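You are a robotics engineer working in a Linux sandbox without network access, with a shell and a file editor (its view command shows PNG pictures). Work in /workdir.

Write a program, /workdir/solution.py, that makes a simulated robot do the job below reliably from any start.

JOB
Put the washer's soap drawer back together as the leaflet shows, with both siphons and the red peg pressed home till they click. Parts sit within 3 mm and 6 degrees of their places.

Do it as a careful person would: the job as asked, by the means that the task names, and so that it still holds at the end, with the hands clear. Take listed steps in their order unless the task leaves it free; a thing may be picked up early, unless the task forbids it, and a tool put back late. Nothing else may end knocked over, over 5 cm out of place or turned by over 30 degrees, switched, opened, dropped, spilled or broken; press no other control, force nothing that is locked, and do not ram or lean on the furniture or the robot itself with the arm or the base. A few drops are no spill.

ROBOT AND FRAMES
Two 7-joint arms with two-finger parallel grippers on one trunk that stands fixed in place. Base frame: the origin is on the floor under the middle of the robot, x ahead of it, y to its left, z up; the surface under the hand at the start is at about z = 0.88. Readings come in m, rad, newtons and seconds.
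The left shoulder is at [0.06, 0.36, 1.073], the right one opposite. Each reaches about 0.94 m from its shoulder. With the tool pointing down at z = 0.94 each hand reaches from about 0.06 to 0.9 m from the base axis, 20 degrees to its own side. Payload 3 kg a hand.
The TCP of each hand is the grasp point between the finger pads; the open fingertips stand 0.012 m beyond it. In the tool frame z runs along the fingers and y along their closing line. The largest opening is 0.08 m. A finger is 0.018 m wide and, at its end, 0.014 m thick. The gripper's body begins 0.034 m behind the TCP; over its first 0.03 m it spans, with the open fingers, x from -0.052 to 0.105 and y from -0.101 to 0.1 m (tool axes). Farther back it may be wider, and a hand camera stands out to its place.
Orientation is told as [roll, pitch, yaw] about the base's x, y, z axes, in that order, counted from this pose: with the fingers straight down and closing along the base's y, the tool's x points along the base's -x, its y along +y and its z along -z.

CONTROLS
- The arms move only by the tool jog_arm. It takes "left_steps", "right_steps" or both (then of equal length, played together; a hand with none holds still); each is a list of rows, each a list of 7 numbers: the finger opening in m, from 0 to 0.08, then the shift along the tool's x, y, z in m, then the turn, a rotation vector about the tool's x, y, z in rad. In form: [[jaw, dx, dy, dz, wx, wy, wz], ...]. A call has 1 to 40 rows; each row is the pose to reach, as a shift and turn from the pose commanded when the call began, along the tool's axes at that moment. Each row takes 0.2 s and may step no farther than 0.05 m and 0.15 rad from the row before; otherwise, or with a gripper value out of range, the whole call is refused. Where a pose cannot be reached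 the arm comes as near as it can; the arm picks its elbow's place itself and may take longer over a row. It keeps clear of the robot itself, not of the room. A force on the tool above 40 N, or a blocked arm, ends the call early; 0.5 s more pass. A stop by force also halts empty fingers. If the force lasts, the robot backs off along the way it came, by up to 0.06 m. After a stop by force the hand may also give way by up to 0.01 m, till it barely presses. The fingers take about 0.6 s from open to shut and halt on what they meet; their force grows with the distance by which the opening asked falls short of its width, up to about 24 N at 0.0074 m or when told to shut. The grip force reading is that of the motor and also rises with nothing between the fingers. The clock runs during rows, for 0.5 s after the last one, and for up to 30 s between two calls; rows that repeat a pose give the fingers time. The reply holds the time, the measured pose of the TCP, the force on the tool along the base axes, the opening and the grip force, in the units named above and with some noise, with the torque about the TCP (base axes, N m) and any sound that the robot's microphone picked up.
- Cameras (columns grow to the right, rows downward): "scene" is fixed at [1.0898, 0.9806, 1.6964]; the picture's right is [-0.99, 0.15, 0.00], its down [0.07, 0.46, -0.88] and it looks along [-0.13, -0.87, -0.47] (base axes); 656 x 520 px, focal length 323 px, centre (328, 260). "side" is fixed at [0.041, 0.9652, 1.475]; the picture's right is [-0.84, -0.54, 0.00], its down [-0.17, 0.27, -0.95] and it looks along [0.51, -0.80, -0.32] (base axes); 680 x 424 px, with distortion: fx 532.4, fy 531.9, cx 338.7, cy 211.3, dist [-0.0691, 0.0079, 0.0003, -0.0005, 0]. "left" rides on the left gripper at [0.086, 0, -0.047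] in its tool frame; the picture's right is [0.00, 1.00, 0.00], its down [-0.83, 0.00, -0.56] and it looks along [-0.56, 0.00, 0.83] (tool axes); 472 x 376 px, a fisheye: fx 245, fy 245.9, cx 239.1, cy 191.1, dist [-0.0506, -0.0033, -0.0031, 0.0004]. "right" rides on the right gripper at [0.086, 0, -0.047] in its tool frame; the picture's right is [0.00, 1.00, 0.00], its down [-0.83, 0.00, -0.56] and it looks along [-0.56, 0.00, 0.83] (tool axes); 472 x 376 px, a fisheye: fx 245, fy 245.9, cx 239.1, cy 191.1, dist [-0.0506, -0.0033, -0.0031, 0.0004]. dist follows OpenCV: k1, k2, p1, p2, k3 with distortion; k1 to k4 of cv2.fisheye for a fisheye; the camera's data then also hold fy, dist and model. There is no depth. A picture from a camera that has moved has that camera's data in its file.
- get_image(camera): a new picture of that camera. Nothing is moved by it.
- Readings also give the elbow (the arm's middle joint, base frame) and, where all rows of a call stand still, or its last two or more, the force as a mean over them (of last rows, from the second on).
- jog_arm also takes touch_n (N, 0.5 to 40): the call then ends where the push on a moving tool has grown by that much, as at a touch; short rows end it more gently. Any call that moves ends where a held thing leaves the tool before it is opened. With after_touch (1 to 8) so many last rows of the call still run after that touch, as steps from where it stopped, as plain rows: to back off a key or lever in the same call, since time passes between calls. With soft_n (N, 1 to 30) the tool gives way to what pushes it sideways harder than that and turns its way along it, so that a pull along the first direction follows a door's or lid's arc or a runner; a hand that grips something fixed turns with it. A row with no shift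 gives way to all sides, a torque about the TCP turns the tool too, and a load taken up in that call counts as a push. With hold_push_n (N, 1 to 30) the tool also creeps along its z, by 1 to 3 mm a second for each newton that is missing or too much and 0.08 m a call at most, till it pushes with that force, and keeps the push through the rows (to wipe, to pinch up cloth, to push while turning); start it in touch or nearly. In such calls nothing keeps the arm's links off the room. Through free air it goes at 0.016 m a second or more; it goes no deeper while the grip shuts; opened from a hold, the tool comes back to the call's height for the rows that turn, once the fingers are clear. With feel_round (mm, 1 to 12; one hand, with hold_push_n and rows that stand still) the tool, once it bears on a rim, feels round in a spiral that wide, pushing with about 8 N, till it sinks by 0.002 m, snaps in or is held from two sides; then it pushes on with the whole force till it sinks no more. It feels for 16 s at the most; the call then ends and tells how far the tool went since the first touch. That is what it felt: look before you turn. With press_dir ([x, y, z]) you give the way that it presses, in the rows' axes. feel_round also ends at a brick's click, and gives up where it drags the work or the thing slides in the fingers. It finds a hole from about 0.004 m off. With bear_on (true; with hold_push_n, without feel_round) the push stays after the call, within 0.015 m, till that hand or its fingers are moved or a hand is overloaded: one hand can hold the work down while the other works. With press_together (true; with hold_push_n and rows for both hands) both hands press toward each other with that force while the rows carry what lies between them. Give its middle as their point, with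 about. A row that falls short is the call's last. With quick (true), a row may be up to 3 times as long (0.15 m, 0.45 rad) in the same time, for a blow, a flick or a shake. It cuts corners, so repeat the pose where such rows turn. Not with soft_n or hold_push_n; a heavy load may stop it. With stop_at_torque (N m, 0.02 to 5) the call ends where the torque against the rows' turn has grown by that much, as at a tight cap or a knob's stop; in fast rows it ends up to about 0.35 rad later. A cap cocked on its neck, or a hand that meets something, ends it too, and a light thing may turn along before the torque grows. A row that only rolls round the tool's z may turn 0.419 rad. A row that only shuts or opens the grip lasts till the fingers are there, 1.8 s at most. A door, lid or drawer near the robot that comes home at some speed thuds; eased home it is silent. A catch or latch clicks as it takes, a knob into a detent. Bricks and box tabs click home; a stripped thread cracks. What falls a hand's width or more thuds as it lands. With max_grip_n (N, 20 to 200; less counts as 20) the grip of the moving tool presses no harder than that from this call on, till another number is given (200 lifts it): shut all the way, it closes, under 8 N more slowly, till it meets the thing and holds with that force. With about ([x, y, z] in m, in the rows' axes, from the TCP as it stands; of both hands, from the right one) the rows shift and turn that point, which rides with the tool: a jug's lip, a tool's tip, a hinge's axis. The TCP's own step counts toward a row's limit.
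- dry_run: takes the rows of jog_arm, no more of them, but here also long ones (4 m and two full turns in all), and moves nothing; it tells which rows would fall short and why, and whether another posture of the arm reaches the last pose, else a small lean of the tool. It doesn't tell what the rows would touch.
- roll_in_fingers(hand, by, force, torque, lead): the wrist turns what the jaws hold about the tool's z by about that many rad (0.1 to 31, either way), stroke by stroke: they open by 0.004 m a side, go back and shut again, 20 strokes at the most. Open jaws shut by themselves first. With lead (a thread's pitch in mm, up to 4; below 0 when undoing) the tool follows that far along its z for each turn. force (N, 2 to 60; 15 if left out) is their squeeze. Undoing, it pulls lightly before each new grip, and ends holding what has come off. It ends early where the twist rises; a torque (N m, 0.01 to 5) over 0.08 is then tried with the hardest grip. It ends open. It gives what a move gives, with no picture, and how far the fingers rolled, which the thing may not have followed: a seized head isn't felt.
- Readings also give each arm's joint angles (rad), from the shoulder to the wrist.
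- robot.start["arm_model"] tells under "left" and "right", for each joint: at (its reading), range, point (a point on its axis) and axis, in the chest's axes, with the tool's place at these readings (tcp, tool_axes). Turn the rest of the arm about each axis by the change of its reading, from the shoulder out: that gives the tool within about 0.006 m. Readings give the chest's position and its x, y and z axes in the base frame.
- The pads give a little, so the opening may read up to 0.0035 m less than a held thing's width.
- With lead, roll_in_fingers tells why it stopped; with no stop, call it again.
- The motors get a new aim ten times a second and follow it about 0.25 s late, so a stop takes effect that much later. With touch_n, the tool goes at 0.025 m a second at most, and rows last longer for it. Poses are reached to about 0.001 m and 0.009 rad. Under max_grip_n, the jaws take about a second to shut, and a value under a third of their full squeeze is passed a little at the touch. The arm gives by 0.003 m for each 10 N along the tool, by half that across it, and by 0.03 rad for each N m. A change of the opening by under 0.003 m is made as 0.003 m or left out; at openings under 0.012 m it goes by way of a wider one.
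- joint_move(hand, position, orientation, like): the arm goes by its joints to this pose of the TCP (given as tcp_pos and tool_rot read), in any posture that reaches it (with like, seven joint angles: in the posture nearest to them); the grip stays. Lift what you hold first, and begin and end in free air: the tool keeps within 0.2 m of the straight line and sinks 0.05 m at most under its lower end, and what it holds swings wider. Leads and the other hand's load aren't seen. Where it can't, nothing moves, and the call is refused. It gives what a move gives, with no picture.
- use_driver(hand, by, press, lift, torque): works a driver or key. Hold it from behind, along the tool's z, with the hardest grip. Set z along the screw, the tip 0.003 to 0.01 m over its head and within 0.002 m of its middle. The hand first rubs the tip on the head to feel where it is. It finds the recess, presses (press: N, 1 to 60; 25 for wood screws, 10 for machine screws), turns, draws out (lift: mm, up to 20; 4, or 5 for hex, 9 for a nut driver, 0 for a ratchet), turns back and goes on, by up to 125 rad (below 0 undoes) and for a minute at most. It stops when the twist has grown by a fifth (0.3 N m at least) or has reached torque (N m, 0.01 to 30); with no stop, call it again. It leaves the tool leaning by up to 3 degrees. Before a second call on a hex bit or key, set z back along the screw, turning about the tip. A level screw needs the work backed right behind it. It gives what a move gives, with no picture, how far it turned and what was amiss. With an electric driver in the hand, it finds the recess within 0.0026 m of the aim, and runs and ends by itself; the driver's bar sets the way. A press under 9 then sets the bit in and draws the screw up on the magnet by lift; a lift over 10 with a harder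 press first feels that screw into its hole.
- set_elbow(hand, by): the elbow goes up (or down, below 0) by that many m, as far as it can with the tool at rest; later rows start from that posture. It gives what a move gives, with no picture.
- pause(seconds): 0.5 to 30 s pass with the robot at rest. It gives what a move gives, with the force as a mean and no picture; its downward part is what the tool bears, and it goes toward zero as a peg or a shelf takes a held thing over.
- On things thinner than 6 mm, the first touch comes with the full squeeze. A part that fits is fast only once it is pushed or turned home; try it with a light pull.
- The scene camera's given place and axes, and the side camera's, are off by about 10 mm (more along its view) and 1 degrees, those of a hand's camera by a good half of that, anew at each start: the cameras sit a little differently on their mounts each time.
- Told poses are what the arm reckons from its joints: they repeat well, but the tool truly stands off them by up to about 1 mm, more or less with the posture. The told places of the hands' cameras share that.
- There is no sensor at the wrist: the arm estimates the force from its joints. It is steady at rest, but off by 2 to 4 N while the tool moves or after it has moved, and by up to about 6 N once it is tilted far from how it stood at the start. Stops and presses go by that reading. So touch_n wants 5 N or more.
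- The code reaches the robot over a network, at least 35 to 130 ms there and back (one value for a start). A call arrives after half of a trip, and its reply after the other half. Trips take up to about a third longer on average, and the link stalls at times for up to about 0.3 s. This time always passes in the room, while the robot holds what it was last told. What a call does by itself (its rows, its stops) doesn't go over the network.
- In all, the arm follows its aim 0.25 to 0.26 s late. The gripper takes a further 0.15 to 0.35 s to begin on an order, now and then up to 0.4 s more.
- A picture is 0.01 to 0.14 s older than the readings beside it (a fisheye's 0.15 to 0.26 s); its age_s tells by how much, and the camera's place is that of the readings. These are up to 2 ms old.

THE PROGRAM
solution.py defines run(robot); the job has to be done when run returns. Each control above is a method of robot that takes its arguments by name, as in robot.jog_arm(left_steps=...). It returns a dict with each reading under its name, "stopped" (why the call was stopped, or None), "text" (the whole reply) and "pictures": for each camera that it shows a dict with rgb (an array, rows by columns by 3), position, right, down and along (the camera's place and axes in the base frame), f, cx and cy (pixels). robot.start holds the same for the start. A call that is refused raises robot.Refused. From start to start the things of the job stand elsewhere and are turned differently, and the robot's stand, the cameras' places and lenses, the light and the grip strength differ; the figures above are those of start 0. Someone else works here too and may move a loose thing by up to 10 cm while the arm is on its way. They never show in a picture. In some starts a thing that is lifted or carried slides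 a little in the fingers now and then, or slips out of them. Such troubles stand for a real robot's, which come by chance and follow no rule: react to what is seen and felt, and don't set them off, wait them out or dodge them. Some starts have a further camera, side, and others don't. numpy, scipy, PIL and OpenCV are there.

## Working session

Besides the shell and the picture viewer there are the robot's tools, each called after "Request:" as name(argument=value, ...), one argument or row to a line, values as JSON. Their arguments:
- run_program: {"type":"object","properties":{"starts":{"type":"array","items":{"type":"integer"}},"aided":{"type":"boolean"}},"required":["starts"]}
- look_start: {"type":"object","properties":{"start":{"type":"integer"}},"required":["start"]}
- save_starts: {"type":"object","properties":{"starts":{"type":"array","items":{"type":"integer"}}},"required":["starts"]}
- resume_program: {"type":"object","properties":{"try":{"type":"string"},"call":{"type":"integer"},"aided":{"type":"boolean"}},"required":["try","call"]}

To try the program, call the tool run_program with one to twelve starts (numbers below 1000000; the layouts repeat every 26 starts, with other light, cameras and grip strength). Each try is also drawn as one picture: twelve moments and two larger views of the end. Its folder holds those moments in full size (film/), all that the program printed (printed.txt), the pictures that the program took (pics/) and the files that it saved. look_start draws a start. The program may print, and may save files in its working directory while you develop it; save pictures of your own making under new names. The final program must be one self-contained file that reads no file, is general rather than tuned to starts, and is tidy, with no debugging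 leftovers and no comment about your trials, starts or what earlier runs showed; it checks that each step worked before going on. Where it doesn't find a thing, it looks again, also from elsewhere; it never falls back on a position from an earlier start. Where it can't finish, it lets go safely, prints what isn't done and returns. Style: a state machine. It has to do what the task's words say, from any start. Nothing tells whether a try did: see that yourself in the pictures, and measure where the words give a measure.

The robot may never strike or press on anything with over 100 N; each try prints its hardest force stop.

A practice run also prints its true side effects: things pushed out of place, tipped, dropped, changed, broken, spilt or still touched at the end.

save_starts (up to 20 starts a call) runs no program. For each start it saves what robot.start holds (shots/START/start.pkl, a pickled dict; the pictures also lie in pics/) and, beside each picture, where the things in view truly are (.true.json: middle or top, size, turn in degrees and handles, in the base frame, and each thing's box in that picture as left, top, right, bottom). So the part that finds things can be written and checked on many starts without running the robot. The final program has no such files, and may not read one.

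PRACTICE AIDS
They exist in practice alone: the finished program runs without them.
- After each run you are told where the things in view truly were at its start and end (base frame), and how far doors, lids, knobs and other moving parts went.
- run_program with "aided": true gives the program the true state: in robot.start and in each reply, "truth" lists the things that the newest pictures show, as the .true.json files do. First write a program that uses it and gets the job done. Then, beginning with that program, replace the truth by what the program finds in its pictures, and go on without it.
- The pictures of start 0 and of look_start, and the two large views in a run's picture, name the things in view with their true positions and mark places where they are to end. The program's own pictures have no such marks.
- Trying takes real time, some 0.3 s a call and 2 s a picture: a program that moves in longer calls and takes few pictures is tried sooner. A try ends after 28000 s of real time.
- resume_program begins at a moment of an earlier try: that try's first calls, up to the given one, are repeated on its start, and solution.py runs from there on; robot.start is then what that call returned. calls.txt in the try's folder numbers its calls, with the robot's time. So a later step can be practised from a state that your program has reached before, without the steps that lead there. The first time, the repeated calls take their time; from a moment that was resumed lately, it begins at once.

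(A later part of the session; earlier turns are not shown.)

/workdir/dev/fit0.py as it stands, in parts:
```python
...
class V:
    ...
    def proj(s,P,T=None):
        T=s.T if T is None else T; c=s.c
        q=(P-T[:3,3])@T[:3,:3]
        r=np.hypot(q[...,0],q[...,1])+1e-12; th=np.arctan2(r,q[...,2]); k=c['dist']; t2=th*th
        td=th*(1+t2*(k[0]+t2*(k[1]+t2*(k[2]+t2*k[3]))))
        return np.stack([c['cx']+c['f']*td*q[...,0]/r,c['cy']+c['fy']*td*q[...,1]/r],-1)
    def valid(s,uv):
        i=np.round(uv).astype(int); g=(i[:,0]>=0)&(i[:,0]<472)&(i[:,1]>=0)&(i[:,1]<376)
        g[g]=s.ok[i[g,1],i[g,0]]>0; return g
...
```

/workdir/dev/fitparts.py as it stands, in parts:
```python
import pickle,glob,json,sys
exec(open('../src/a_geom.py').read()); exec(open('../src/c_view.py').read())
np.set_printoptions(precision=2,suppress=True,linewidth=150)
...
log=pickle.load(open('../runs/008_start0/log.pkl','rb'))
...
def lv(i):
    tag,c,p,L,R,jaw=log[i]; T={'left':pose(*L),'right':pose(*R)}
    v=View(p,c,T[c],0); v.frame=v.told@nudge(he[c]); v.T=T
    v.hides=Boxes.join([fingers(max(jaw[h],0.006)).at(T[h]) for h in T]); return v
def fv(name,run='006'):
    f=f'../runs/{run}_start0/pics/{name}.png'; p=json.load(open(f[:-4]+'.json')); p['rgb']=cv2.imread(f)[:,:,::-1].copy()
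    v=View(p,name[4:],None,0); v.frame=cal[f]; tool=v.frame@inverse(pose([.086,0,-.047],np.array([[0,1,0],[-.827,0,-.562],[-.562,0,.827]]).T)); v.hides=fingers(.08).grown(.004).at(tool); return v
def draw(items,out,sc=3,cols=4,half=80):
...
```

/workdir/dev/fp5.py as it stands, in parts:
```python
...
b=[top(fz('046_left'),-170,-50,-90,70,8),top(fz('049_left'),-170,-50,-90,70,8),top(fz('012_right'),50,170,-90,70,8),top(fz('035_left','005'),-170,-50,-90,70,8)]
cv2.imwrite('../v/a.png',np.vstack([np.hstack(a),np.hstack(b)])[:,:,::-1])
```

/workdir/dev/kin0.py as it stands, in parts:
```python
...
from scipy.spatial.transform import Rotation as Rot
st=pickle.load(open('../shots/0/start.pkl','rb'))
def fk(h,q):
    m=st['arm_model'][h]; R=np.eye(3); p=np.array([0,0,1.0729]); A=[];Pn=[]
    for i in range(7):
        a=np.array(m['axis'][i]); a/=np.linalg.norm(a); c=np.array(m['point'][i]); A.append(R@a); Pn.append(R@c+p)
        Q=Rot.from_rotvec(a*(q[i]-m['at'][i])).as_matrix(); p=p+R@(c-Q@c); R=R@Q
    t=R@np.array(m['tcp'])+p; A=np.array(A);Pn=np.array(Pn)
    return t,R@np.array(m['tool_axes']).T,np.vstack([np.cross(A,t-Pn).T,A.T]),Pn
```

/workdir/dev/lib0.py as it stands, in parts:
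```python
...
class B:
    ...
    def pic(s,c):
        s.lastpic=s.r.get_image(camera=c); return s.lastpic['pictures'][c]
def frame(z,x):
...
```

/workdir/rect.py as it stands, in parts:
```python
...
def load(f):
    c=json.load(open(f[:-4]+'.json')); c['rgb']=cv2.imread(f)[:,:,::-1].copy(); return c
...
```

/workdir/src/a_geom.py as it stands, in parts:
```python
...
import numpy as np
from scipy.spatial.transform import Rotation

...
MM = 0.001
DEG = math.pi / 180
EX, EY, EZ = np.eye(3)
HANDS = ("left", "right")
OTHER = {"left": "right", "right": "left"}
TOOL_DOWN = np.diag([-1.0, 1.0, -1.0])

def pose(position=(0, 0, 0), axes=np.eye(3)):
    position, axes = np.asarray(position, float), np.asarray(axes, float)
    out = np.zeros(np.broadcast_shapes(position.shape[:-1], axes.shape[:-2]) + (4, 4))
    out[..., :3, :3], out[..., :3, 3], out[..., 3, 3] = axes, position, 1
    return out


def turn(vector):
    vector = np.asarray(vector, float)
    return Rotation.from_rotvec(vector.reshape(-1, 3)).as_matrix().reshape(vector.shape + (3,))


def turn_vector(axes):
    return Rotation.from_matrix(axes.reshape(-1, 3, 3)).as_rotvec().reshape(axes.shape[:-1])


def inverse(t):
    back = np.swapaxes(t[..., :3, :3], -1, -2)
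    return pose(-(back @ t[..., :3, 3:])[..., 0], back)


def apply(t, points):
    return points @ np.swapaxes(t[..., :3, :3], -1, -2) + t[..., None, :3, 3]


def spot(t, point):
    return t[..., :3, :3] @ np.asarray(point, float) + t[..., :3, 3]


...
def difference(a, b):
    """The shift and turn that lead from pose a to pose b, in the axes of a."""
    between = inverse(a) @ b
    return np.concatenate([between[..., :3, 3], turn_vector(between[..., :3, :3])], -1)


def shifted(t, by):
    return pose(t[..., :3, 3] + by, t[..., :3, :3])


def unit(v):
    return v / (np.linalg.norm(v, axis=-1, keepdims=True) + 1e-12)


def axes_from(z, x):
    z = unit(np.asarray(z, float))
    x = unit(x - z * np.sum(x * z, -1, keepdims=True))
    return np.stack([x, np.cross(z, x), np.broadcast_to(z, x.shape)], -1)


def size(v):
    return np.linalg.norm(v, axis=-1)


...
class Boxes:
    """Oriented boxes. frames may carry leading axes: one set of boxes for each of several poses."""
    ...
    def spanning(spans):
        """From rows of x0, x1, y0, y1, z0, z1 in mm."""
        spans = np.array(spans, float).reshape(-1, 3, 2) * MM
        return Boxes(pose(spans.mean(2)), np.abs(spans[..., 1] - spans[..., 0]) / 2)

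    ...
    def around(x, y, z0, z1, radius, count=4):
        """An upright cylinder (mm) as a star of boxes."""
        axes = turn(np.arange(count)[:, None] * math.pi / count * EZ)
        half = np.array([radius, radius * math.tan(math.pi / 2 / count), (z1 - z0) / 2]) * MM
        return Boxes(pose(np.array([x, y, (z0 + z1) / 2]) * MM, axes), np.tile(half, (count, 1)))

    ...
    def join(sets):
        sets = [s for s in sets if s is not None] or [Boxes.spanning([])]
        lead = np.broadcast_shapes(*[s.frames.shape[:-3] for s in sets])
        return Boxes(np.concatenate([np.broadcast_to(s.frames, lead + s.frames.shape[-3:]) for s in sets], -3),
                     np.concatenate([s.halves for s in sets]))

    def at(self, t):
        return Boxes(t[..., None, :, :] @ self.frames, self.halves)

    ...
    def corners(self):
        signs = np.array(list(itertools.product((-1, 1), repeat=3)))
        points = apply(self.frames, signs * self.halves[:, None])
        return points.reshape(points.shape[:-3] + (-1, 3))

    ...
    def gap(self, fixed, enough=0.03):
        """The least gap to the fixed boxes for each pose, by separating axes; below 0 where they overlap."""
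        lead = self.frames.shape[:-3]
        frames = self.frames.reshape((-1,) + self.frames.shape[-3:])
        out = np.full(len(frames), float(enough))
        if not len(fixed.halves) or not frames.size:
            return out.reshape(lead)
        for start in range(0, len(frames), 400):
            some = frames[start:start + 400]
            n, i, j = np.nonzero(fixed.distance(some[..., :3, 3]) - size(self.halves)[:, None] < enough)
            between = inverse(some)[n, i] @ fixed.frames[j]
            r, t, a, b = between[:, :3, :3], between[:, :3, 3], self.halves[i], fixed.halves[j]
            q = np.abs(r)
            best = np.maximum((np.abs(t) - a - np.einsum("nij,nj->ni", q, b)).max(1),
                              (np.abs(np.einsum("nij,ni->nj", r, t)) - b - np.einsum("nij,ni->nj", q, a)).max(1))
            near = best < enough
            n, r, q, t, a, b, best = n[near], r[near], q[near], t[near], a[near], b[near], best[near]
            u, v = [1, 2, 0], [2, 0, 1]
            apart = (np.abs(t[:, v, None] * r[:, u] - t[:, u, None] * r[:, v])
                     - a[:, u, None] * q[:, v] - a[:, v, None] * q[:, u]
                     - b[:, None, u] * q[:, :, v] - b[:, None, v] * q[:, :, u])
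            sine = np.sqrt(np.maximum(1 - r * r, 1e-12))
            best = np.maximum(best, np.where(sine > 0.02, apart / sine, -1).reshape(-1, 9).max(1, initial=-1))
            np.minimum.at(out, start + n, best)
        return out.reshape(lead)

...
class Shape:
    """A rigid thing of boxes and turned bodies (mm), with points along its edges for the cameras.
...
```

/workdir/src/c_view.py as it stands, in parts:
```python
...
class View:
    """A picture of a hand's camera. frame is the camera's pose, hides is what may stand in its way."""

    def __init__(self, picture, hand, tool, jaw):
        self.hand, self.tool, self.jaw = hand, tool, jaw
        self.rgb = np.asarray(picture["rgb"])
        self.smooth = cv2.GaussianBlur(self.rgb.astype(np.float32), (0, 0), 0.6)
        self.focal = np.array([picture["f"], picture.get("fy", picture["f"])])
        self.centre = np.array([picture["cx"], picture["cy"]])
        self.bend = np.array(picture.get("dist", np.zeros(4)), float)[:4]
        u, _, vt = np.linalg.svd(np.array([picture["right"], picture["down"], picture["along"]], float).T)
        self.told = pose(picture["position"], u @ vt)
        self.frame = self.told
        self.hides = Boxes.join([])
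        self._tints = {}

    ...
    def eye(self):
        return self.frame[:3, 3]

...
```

View /workdir/v/a.png

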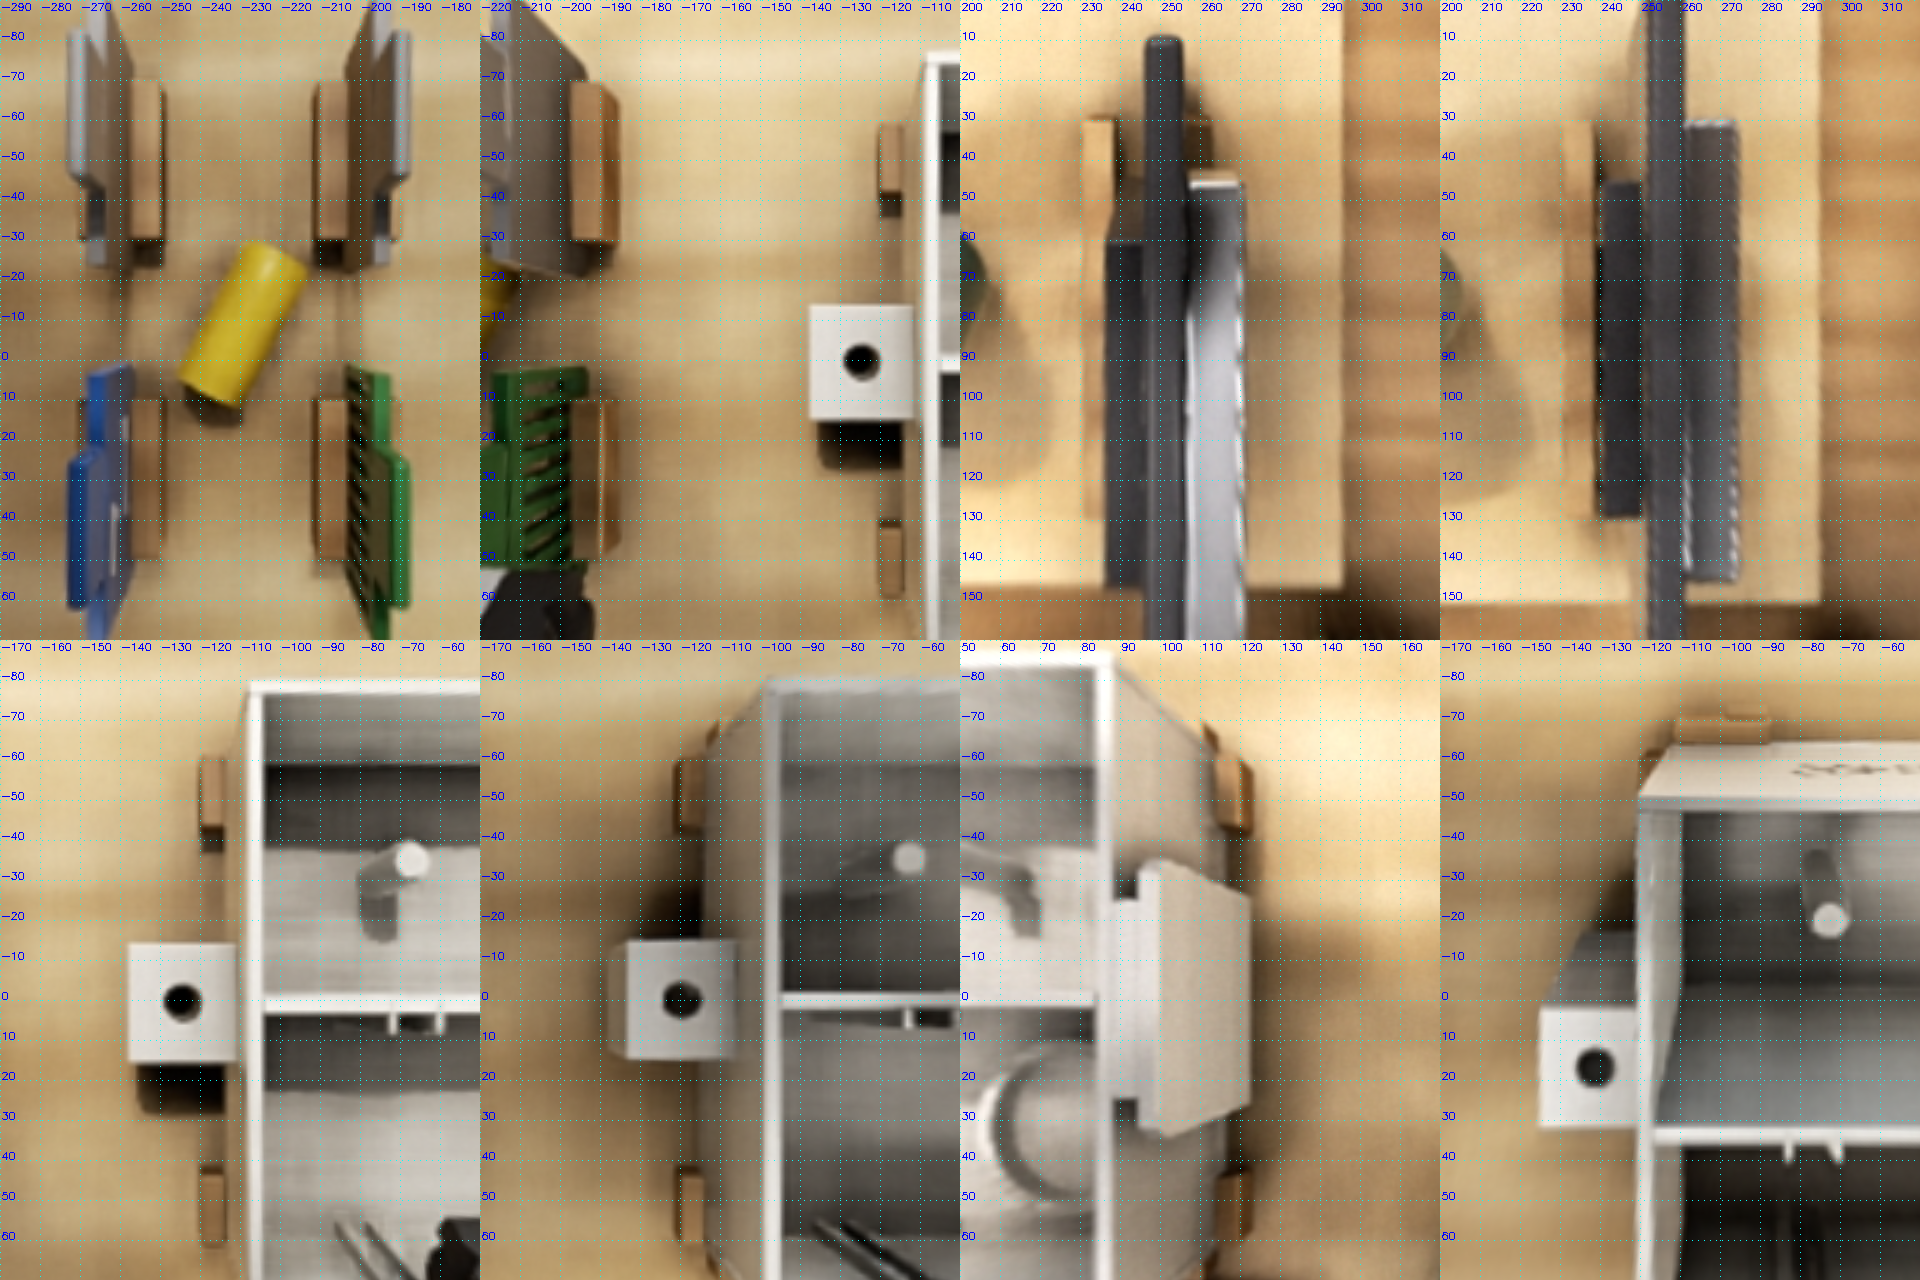

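```bash
cd /workdir; cat > src/b_model.py <<'E'


# ---------------------------------------------------------------------------
# The hand, the bench and the drawer (all sizes in mm)
# ---------------------------------------------------------------------------

TABLE_TOP, BOARD_TOP = 0.880, 0.889
WIDE_OPEN = 0.08
CAMERA = pose([0.086, 0, -0.047], axes_from([-0.562, 0, 0.827], EY))


def both_sides(spans):
    return [span for x0, x1, y0, y1, z0, z1 in spans for span in ((x0, x1, y0, y1, z0, z1), (x0, x1, -y1, -y0, z0, z1))]


def both_ends(spans):
    return [span for x0, x1, *rest in spans for span in ((x0, x1, *rest), (-x1, -x0, *rest))]


PALM = Boxes.spanning([(-19, 19, -102, 102, -48, -34), (-26, 26, -104, 104, -72, -48), (-32, 32, -104, 104, -104, -72),
                       (-53, -20, -17, 17, -80, -44), (-46, 46, -46, 46, -156, -100), (-30, 30, -92, 92, -142, -100)])
LENS = Boxes.spanning([(68, 112, -15, 15, -83, -44), (25, 80, -6, 6, -96, -60)])


def fingers(opening):
    half = opening / 2 / MM
    return Boxes.spanning(both_sides([(-9, 9, half, half + 14.5, 2, 12), (-9.5, 9.5, half, half + 18, -10, 2),
                                      (-11, 11, half + 5, half + 26, -35, -10)]))


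def hand_boxes(opening):
    return Boxes.join([fingers(opening), PALM, LENS])


# The drawer's frame: origin under the middle of its box, x toward the rail for the front, z up.
RIM = 46
BODY = Shape(
    boxes=[(-113, 113, -63, 63, 0, 3), (-110, 110, -1.55, 1.55, 3, 45.9), (-136.8, -113, -13, 13, 16, 30),
           (113, 117.5, -18, 18, 0, 45.9), (117.5, 121.4, -25.9, 25.9, 0, 45.9)]
    + both_sides([(-113, 113, 59.9, 63, 3, 45.9)]) + both_ends([(109.9, 113, -59.9, 59.9, 3, 45.9)]),
    turned=[(-75, -31, [(3, 3.6), (29.1, 3.6)]), (60, -31, [(3, 3.6), (29.1, 3.6)])], step=4)

# What is fixed on the bench, in the frame of the drawer as it stands in its corner blocks.
RACKS = [(-200, -50), (-260, -50), (-200, 30), (-260, 30)]
BOARD = (-300, 300, -110, 160, -30, 0)
FITTINGS = Boxes.spanning(
    [(x + a, x + b, y - 20, y + 20, 0, 14) for x, y in RACKS for a, b in ((-10.8, -2.7), (2.7, 10.8))]
    + [(230.5, 238.8, 30, 130, 0, 14), (255.2, 263.5, 30, 130, 0, 14)]
    + both_ends(both_sides([(113.5, 120, 43, 61, 0, 10), (88, 112, 63.5, 70, 0, 10)])))
FURNITURE = Boxes.join([
    Boxes.around(580, -55, -10, 45, 175), Boxes.around(580, -55, 45, 240, 155),
    Boxes.spanning([(380, 440, -100, -10, -10, 240), (318, 390, -73, -37, 203, 240),
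                    (-680, -355, -130, 180, -10, 25), (-585, -455, -200, 250, -10, 285), (-545, -495, 250, 340, 100, 260),
                    (250, 350, 165, 325, -10, 40), (380, 500, 215, 335, -10, 35)])])
E
cat > src/e_arm.py <<'E'


# ---------------------------------------------------------------------------
# The arms: kinematics and ways that keep clear of things
# ---------------------------------------------------------------------------

class Arm:
    """One arm's kinematics. Joint angles are (..., 7) arrays."""

    EASY = np.array([0.0, 0.2, 0.0, 1.7, 0.0, 1.2, -0.785])
    STRAIN = np.array([0.25, 0.25, 0.45, 0.15, 0.12, 0.15, 0.04])

    def __init__(self, start, hand):
        model = start["arm_model"][hand]
        chest = pose(start["chest position"], np.array(start["chest axes"]).T)
        self.at = np.array(model["at"])
        self.points = apply(chest, np.array(model["point"]))
        self.axes = unit(np.array(model["axis"])) @ chest[:3, :3].T
        x, _, z = np.array(model["tool_axes"])
        self.tool_at = chest @ pose(model["tcp"], axes_from(z, x))
        self.low, self.high = np.array(model["range"]).T + np.array([[0.06], [-0.06]])
        self.low[[1, 3]], self.high[[3, 5]] = (-1.0, 0.58), (2.75, 2.5)
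        self.skew = np.cross(np.eye(3), self.axes[:, None])
        self.limbs = self._limbs()
        self._gather_postures()

    def _limbs(self):
        """Boxes round the upper arm, elbow, forearm and wrist, with the joint that moves each."""
        shoulder, upper, elbow, wrist, flange = self.points[[1, 2, 3, 4, 6]]
        along = self.axes[4] * np.sign(self.axes[4] @ (wrist - elbow))
        up = -self.tool_at[:3, 2]
        limbs = [(2, upper, upper - shoulder, self.axes[3], [(-62, 62, -70, 70, -320, 40)]),
                 (3, elbow, along, self.axes[3], [(-140, 58, -115, 115, -58, 125)]),
                 (4, wrist, along, self.axes[5], [(-58, 58, -58, 70, -265, -140), (-52, 52, 0, 130, -190, 52)]),
                 (5, wrist, up, self.axes[5], [(-50, 50, -58, 48, -52, 50), (44, 133, -52, 52, -52, 84)])]
        return [(joint, Boxes.spanning(spans).at(pose(origin, axes_from(z, np.cross(y, z)))))
                for joint, origin, z, y, spans in limbs]

    def _gather_postures(self):
        """A stock of postures over the bench, from which the search for joint angles begins."""
        rng = np.random.default_rng(0)
        q = self.EASY + rng.normal(size=(120000, 7)) * (0.7, 0.6, 0.6, 0.6, 1.2, 0.8, 2.0)
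        q = q[np.all((q > self.low) & (q < self.high), 1)]
        tools = self.tool(q)
        keep = (tools[:, 0, 3] > 0.25) & (np.abs(tools[:, 2, 3] - 1.1) < 0.35) & (tools[:, 2, 2] < 0.6)
        self.postures = q[keep]
        self.index = cKDTree(self._key(tools[keep]))

    @staticmethod
    def _key(tools):
        return np.concatenate([spot(tools, [0, 0, -0.2]), 0.25 * tools[:, :3, 2], 0.1 * tools[:, :3, 0]], 1)

    def chain(self, q):
        """How each link is displaced from where the model has it: (..., 7, 4, 4)."""
        angle = (q - self.at)[..., None, None]
        axes = np.eye(3) + np.sin(angle) * self.skew + (1 - np.cos(angle)) * (self.skew @ self.skew)
        links = pose(self.points - (axes @ self.points[..., None])[..., 0], axes)
        for k in range(1, 7):
            links[..., k, :, :] = links[..., k - 1, :, :] @ links[..., k, :, :]
        return links

    def tool(self, q):
        return self.chain(q)[..., 6, :, :] @ self.tool_at

    def boxes(self, q):
        links = self.chain(q)
        return Boxes.join([boxes.at(links[..., joint, :, :]) for joint, boxes in self.limbs])

    def strain(self, q):
        room = np.minimum(q - self.low, self.high - q)
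        return (q - self.EASY) ** 2 @ self.STRAIN + np.sum(np.maximum(0.3 - room, 0) ** 2, -1) * 8

    def solve(self, goals, q, rounds=5, ease=0.0):
        """Joint angles for the goals (n, 4, 4) by least motion from q, and whether they get there.

        With ease, the spare joint is used to take the strain off the posture.
        """
        q = np.array(q, float)
        for k in range(rounds + 1):
            links = self.chain(q)
            tools = links[:, 6] @ self.tool_at
            error = np.concatenate([goals[:, :3, 3] - tools[:, :3, 3],
                                    0.3 * turn_vector(goals[:, :3, :3] @ tools[:, :3, :3].transpose(0, 2, 1))], 1)
            if k == rounds:
                return q, size(error) < 0.5 * MM
            axes = (links[..., :3, :3] @ self.axes[..., None])[..., 0]
            points = (links[..., :3, :3] @ self.points[..., None])[..., 0] + links[..., :3, 3]
            slopes = np.concatenate([np.cross(axes, tools[:, None, :3, 3] - points), 0.3 * axes], 2)
            wish = np.zeros_like(q)
            if ease and k < rounds - 3:
                wish = (ease * self.STRAIN * (self.EASY - q) + 0.7 * np.maximum(self.low + 0.3 - q, 0)
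                        - 0.7 * np.maximum(q - self.high + 0.3, 0))
            square = slopes.transpose(0, 2, 1) @ slopes + (1e-5 + 0.02 * np.sum(error ** 2, 1))[:, None, None] * np.eye(6)
            rest = error - np.einsum("nij,ni->nj", slopes, wish)
            step = wish + (slopes @ np.linalg.solve(square, rest[..., None]))[..., 0]
            q = np.clip(q + step / np.maximum(np.abs(step).max(1, keepdims=True) / 0.5, 1), self.low, self.high)

    def postures_for(self, goals, count):
        """Several postures for each goal, from relaxed to as they come: (n, count, 7), and which are valid."""
        seeds = self.postures[self.index.query(self._key(goals), range(1, count + 1))[1]]
        found = [self.solve(goals, seeds[:, k], 10, 1.5 if k < 2 else 0.05) for k in range(count)]
        return np.stack([q for q, _ in found], 1), np.stack([ok for _, ok in found], 1)

    def follow(self, tools, q):
        """The postures that the arm takes along lines of poses (n, steps, 4, 4) from q, and which get through."""
        path, ok = [], np.ones(len(q), bool)
        for k in range(tools.shape[1]):
            q, there = self.solve(tools[:, k], q, 3)
            path.append(q)
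            ok &= there
        return np.stack(path, 1), ok


class Space:
    """The room that one arm has among fixed boxes, with its hand as `boxes` (tool frame, with any load)."""

    LIMB_MARGIN = 6 * MM
    TRAVEL_MARGIN = 10 * MM

    def __init__(self, arm, boxes, fixed):
        self.arm, self.boxes, self.fixed = arm, boxes, fixed

    def limb_gap(self, q):
        return self.arm.boxes(q).gap(self.fixed, 0.04) - self.LIMB_MARGIN

    def gap(self, q):
        return np.minimum(self.boxes.at(self.arm.tool(q)).gap(self.fixed), self.limb_gap(q))

    def _passable(self, a, b, ends):
        """Which straight ways from postures a to b (n, 7) are free; near the ends (posture, gap) less will do."""
        ok = np.ones(len(a), bool)
        count = int(np.max(np.abs(a - b) @ (0.8, 0.8, 0.5, 0.5, 0.25, 0.25, 0.12), initial=0) / 0.025) + 3
        shares = np.linspace(0, 1, count)
        for some in (shares[2::4], np.delete(shares, np.s_[2::4])):
            q = a[ok, None] + some[:, None] * (b - a)[ok, None]
            need = np.full(q.shape[:2], self.TRAVEL_MARGIN)
            for end, gap in ends:
                need = np.minimum(need, gap - 0.5 * MM + 0.02 * np.abs(q - end).max(-1))
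            ok[ok] = np.all(self.gap(q) >= need, 1) if ok.any() else False
        return ok

    def way(self, start, goal):
        """Postures that lead from start to goal without touching anything, or None."""
        ends = [(q, float(self.gap(q))) for q in (start, goal)]
        if self._passable(start[None], goal[None], ends)[0]:
            return [start, goal]
        rng = np.random.default_rng(1)
        trees = [[[start]], [[goal]]]
        for attempt in range(4):
            share = rng.uniform(-0.15, 1.15, (60, 1)).clip(0, 1)
            vias = start + share * (goal - start) + rng.normal(size=(60, 7)) * 0.15 * attempt
            lifted = self.arm.tool(vias)
            lifted[:, :3, 3] += rng.normal(size=(60, 3)) * 0.03 + rng.uniform(0.03, 0.25, (60, 1)) * EZ
            vias = self.arm.solve(lifted, vias.clip(self.arm.low, self.arm.high))[0]
            vias = vias[self.gap(vias) > self.TRAVEL_MARGIN]
            joined = []
            for tree in trees if len(vias) else []:
                tips = np.array([branch[-1] for branch in tree])
                nearest = (size(vias[:, None] - tips) + np.array([0.3 * len(b) for b in tree])).argmin(1)
                free = self._passable(tips[nearest], vias, ends)
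                joined.append({k: tree[nearest[k]] + [vias[k]] for k in np.nonzero(free)[0]})
                tree += joined[-1].values()
            ways = [joined[0][k] + joined[1][k][-2::-1] for k in joined[0] if k in joined[1]] if joined else []
            if ways:
                return min(ways, key=lambda way: size(np.diff(way, axis=0)).sum())
        return None
E
sed -i 's/^from scipy.spatial.transform import Rotation/from scipy.spatial import cKDTree\nfrom scipy.spatial.transform import Rotation/' src/a_geom.py
cat > dev/t_arm.py <<'E'
import pickle,time,json
for f in('a_geom','b_model','c_view','e_arm'): exec(open(f'../src/{f}.py').read())
np.set_printoptions(precision=3,suppress=True,linewidth=150)
st=pickle.load(open('../shots/0/start.pkl','rb'))
t=time.time(); A={h:Arm(st,h) for h in HANDS}; print(time.time()-t,len(A['left'].postures))
a=A['right']; rng=np.random.default_rng(0); n=1000
G=pose(rng.uniform((.45,-.4,.9),(.75,.05,1.2),(n,3)),turn(rng.normal(size=(n,3))*(.3,.3,0))@turn(rng.uniform(-3.14,3.14,(n,1))*EZ)@TOOL_DOWN)
t=time.time(); q,ok=a.postures_for(G,4); print(time.time()-t,ok.mean(0),ok.any(1).mean())
q2,ok2=a.postures_for(G,16); print(ok2.any(1).mean())
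TB=pose([.655,0,.889],turn(-EZ*math.pi/2))
fixed=Boxes.join([BODY.solid.at(TB),FITTINGS.at(TB),FURNITURE.at(TB),Boxes.spanning([BOARD]).at(TB),A['left'].boxes(A['left'].at)])
S=Space(a,hand_boxes(.08),fixed); t=time.time(); g=S.gap(q[:,0]); print(time.time()-t,(g>0.01).mean(),len(fixed.halves))
good=q[:,0][(g>.012)&ok[:,0]]
for k in range(12):
    t=time.time(); w=S.way(good[k],good[k+1]); print(None if w is None else len(w),round(time.time()-t,2),end='; ')
# overlay
def pin(p,P):
    L=(P-np.array(p['position']))@np.array([p['right'],p['down'],p['along']]).T; return np.stack([p['cx']+p['f']*L[...,0]/L[...,2],p['cy']+p['f']*L[...,1]/L[...,2]],-1)
def wire(im,proj,B,col,sc):
    C=B.corners().reshape(-1,8,3)
    for c in C:
        for i,j in[(0,1),(2,3),(4,5),(6,7),(0,2),(1,3),(4,6),(5,7),(0,4),(1,5),(2,6),(3,7)]:
            u=proj(c[i]+np.linspace(0,1,6)[:,None]*(c[j]-c[i])); cv2.polylines(im,[np.round((u+.5)*sc).astype(np.int32)],False,col,1,cv2.LINE_AA)
ims=[]
for s,bp in((21,None),(0,TB)):
    st=pickle.load(open(f'../shots/{s}/start.pkl','rb')); p=st['pictures']['scene']; im=cv2.resize(p['rgb'],None,fx=1.5,fy=1.5)
    if bp is None: bp=pose([.745,0,.889],turn(EZ*math.pi/2))
    for h in HANDS:
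        a=Arm(st,h); wire(im,lambda P:pin(p,P),Boxes.join([a.boxes(a.at),hand_boxes(.08).at(a.tool(a.at))]),(0,255,0),1.5)
    wire(im,lambda P:pin(p,P),Boxes.join([FURNITURE,Boxes.spanning([BOARD])]).at(bp),(255,0,255),1.5); ims.append(im)
cv2.imwrite('../v/a.png',np.hstack(ims)[:,:,::-1])
E
cd dev; python3 t_arm.py
```

```text
0.5355048179626465 40710
0.18607282638549805 [0.839 0.832 0.858 0.849] 0.884
0.938
0.08873867988586426 0.64 57
2 0.01; 2 0.0; 3 0.43; 2 0.01; 2 0.01; 2 0.0; 2 0.01; 2 0.0; 2 0.0; 2 0.01; 3 0.56; 3 0.8; 
```

View /workdir/v/a.png

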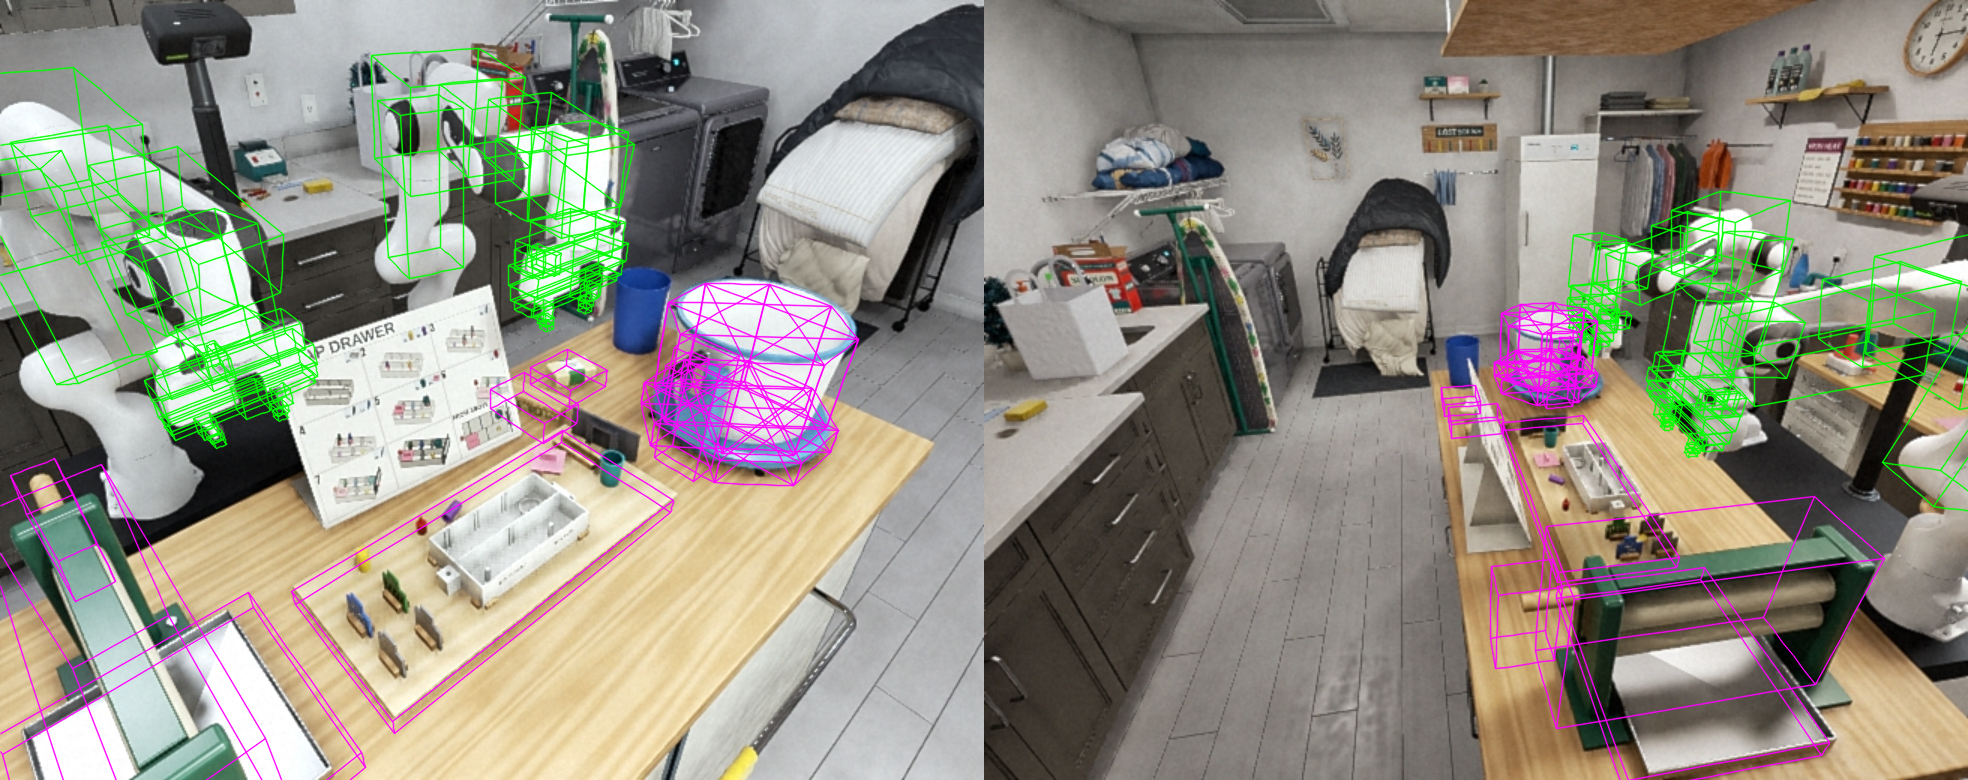

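```bash
cd /workdir; cat > src/f_rig.py <<'E'


# ---------------------------------------------------------------------------
# The robot's controls
# ---------------------------------------------------------------------------

class Setback(Exception):
    """A step did not go as planned; the job looks at things anew and tries again."""


class Rig:
    """Moves and pictures in terms of poses.

    mount corrects where each camera sits on its hand. drift corrects where a hand truly is, as its
    last picture of the drawer showed; it holds until the arm next goes elsewhere.
    """

    def __init__(self, robot):
        self.robot, self.reply = robot, robot.start
        self.arms = {hand: Arm(robot.start, hand) for hand in HANDS}
        self.order = {hand: WIDE_OPEN for hand in HANDS}
        self.mount = {hand: np.eye(4) for hand in HANDS}
        self.drift = {hand: np.eye(4) for hand in HANDS}

    def told(self, hand):
        axes = Rotation.from_euler("xyz", self.reply[hand + "_tool_rot"]).as_matrix() @ TOOL_DOWN
        return pose(self.reply[hand + "_tcp_pos"], axes)

    def tool(self, hand):
        return self.drift[hand] @ self.told(hand)

    def joints(self, hand):
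        return np.array(self.reply[hand + "_joint angles"])

    def opening(self, hand):
        return self.reply[hand + "_gripper_width"]

    def force(self, hand):
        return np.array(self.reply[hand + "_contact_force"])

    def _call(self, control, **arguments):
        try:
            self.reply = control(**arguments)
        except self.robot.Refused as refusal:
            raise Setback(f"the robot refused a move: {refusal}")
        return self.reply["stopped"]

    def rows(self, hand, steps, **options):
        """Runs rows of shifts and turns along the tool's axes. Returns why they stopped, if they did."""
        rows = [[float(self.order[hand])] + [float(value) for value in step] for step in steps]
        return self._call(self.robot.jog_arm, **{hand + "_steps": rows}, **options)

    def line(self, hand, goal, pace, **options):
        """Goes straight to the goal, by pace metres a row. Returns why it stopped, if it did."""
        stopped, left = None, 1
        while left and not stopped:
            whole = difference(self.tool(hand), goal)
            count = max(1, math.ceil(size(whole[:3]) / pace), math.ceil(size(whole[3:]) / min(5 * pace, 0.12)))
            shares = np.arange(1, min(count, 40) + 1) / count
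            stopped = self.rows(hand, shares[:, None] * whole, **options)
            left = count - len(shares)
            if left and size(difference(self.tool(hand), goal)) > 0.9 * size(whole):
                break
        return stopped

    def slide(self, hand, goal, pace=0.02, **options):
        stopped = self.line(hand, goal, pace, **options)
        if stopped or not self.near(hand, goal, 3 * MM):
            raise Setback(f"the {hand} hand did not get through: {stopped or 'out of reach'}")

    def near(self, hand, goal, within):
        miss = difference(self.tool(hand), goal)
        return size(miss[:3]) < within and size(miss[3:]) < 10 * within

    def grip(self, hand, opening):
        self.order[hand] = min(opening, WIDE_OPEN)
        self.rows(hand, np.zeros((1, 6)))
        self.rest()
        return self.opening(hand)

    def rest(self):
        self._call(self.robot.pause, seconds=0.5)

    def swing(self, hand, way, goal):
        """Goes by the joints through these postures, in pieces that bend little, and ends at the goal."""
        self.drift[hand] = np.eye(4)
        stops = []
        for a, b in zip(way, way[1:]):
            count = max(1, math.ceil(np.max(np.abs(b - a) * (1.2, 1.2, 1.2, 1.2, 1, 1, 0.4))))
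            stops += [a + (b - a) * k / count for k in range(1, count + 1)]
        for q, tool in zip(stops, [*self.arms[hand].tool(np.array(stops))[:-1], goal]):
            angles = Rotation.from_matrix(tool[:3, :3] @ TOOL_DOWN).as_euler("xyz")
            stopped = self._call(self.robot.joint_move, hand=hand, position=tool[:3, 3].tolist(),
                                 orientation=angles.tolist(), like=q.tolist())
            if stopped or not self.near(hand, tool, 6 * MM):
                raise Setback(f"the {hand} arm did not get through: {stopped or 'out of reach'}")

    def picture(self, hand):
        self.rest()
        view = View(self.robot.get_image(camera=hand)["pictures"][hand], hand)
        view.frame = self.drift[hand] @ view.told @ self.mount[hand]
        return view
E
python3 - <<'E'
import re
s=open('src/c_view.py').read()
s=s.replace("""    def __init__(self, picture, hand, tool, jaw):
        self.hand, self.tool, self.jaw = hand, tool, jaw
""","""    def __init__(self, picture, hand):
        self.hand = hand
""")
open('src/c_view.py','w').write(s)
s=open('dev/fitparts.py').read().replace("View(p,c,T[c],0)","View(p,c)").replace("View(p,name[4:],None,0)","View(p,name[4:])"); open('dev/fitparts.py','w').write(s)
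E
cat > dev/collect.py <<'E'

import pickle, time
def run(robot):
    rig=Rig(robot); log=[]; rng=np.random.default_rng(3); truth={}
    def note(r):
        for t in r.get('truth',[]) if isinstance(r.get('truth'),list) else r.get('truth',{}).get('things',[]):
            truth.setdefault((t['name'],tuple(t.get('centre',())) if t['name']=='divider' else 0),t)
    note(robot.start)
    def shot(h,tag):
        rig.rest(); r=robot.get_image(camera=h); note(r)
        log.append(dict(tag=tag,hand=h,pic=r['pictures'][h],tools={k:rig.told(k) for k in HANDS},q={k:rig.joints(k) for k in HANDS},jaw={k:rig.opening(k) for k in HANDS}))
    side={'left':1,'right':-1}
    for h in HANDS:
        t=rig.tool(h); t[2,3]=1.28; rig.slide(h,t,.04)
    def go(h,tools,merit,room):
        o=OTHER[h]; fixed=Boxes.join([room,rig.arms[o].boxes(rig.joints(o)),hand_boxes(.08).at(rig.tool(o))])
        S=Space(rig.arms[h],hand_boxes(.08),fixed); ok=S.boxes.at(tools).gap(fixed)>.012
        i=np.nonzero(ok)[0]; i=i[np.argsort(-merit[i])][:80]; q,ok=S.arm.postures_for(tools[i],3); ok&=S.gap(q)>.011
        cost=np.where(ok,-merit[i,None]+.2*S.arm.strain(q)+.03*size(q-rig.joints(h)),np.inf)
        for k in np.argsort(cost,None)[:5]:
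            a,b=np.unravel_index(k,cost.shape)
            if np.isinf(cost[a,b]): break
            w=S.way(rig.joints(h),q[a,b])
            if w is not None:
                rig.swing(h,w,tools[i[a]]); print(h,len(w),'dq %.3f'%abs(rig.joints(h)-q[a,b]).max(),(difference(rig.tool(h),tools[i[a]])*1000).round(1)); return True
        print('no way',h); return False
    room=Boxes.spanning([(250,1500,-1500,1500,0,1200)])
    park=lambda h,room: go(h,pose([[.40,side[h]*.44,1.3]],TOOL_DOWN),np.zeros(1),room)
    for h in HANDS: park(h,room)
    for h in HANDS:
        go(h,pose([[.55,side[h]*.2,1.26]],TOOL_DOWN),np.zeros(1),room); shot(h,'survey')
    for h in HANDS: park(h,room)
    b=truth[('dispenser body',0)]; Rz=turn(EZ*b['yaw']*DEG); TB=pose(np.array(b['centre'][:2]+[.889])+Rz@[.008,0,0],Rz)
    room=Boxes.join([FURNITURE,Boxes.spanning([(-450,400,-200,200,-50,70),(-260,260,180,380,-10,285),(-900,900,-400,400,-100,0)])]).at(TB)
    def stances(aim,lo,hi,n=1500):
        axes=turn(rng.normal(size=(n,3))*(.3,.3,0))@turn(rng.uniform(-3.14,3.14,(n,1))*EZ)@TOOL_DOWN
        ray=unit(np.stack([rng.uniform(-.15,.15,n),rng.uniform(-.35,-.1,n),np.ones(n)],1))*rng.uniform(lo,hi,(n,1))
        return pose(aim-(axes@apply(CAMERA,ray)[...,None])[...,0],axes)
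    for h in HANDS:
        past=[]
        for k in range(5):
            T=stances(spot(TB,[0,0,.04]),.2,.26); down=unit(spot(T,CAMERA[:3,3])-TB[:3,3])[:,2]
            m=-4*np.maximum(.8-down,0)+np.min([size(turn_vector(T[:,:3,:3]@p[:3,:3].T)) for p in past]+[np.full(len(T),1.1)],0)
            if go(h,T,m,room): past.append(rig.tool(h)); shot(h,'cal')
        x=.23*np.sign((inverse(TB)@pose([.6,side[h],1]))[0,3])
        past=[]
        for k in range(3):
            aim=spot(TB,[x,.03,.02]); T=stances(aim,.22,.28); d=unit(spot(T,CAMERA[:3,3])-aim)
            m=-4*np.maximum(.75-d[:,2],0)+np.min([size(d-p) for p in past]+[np.full(len(T),.8)],0)
            if go(h,T,m,room): past.append(unit(spot(rig.tool(h),CAMERA[:3,3])-aim)); shot(h,'end')
        aim=spot(TB,[0,.25,.14]); T=stances(aim,.25,.33); T=pose(T[:,:3,3]-aim,T[:,:3,:3]); T=shifted(pose(axes=turn(TB[:3,0]*.7))@T,aim)
        if h=='left' and go(h,T,-unit(spot(T,CAMERA[:3,3])-aim)@TB[:3,1]*3,room): shot(h,'leaflet')
        park(h,room)
    pickle.dump(dict(log=log,truth=list(truth.values()),TB=TB,start={k:v for k,v in robot.start.items() if k!='pictures'}),open('data.pkl','wb')); print('clock',rig.reply['clock'])
E
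cat src/a_geom.py src/b_model.py src/c_view.py src/e_arm.py src/f_rig.py dev/collect.py > solution.py
```

```text
(no output)
```

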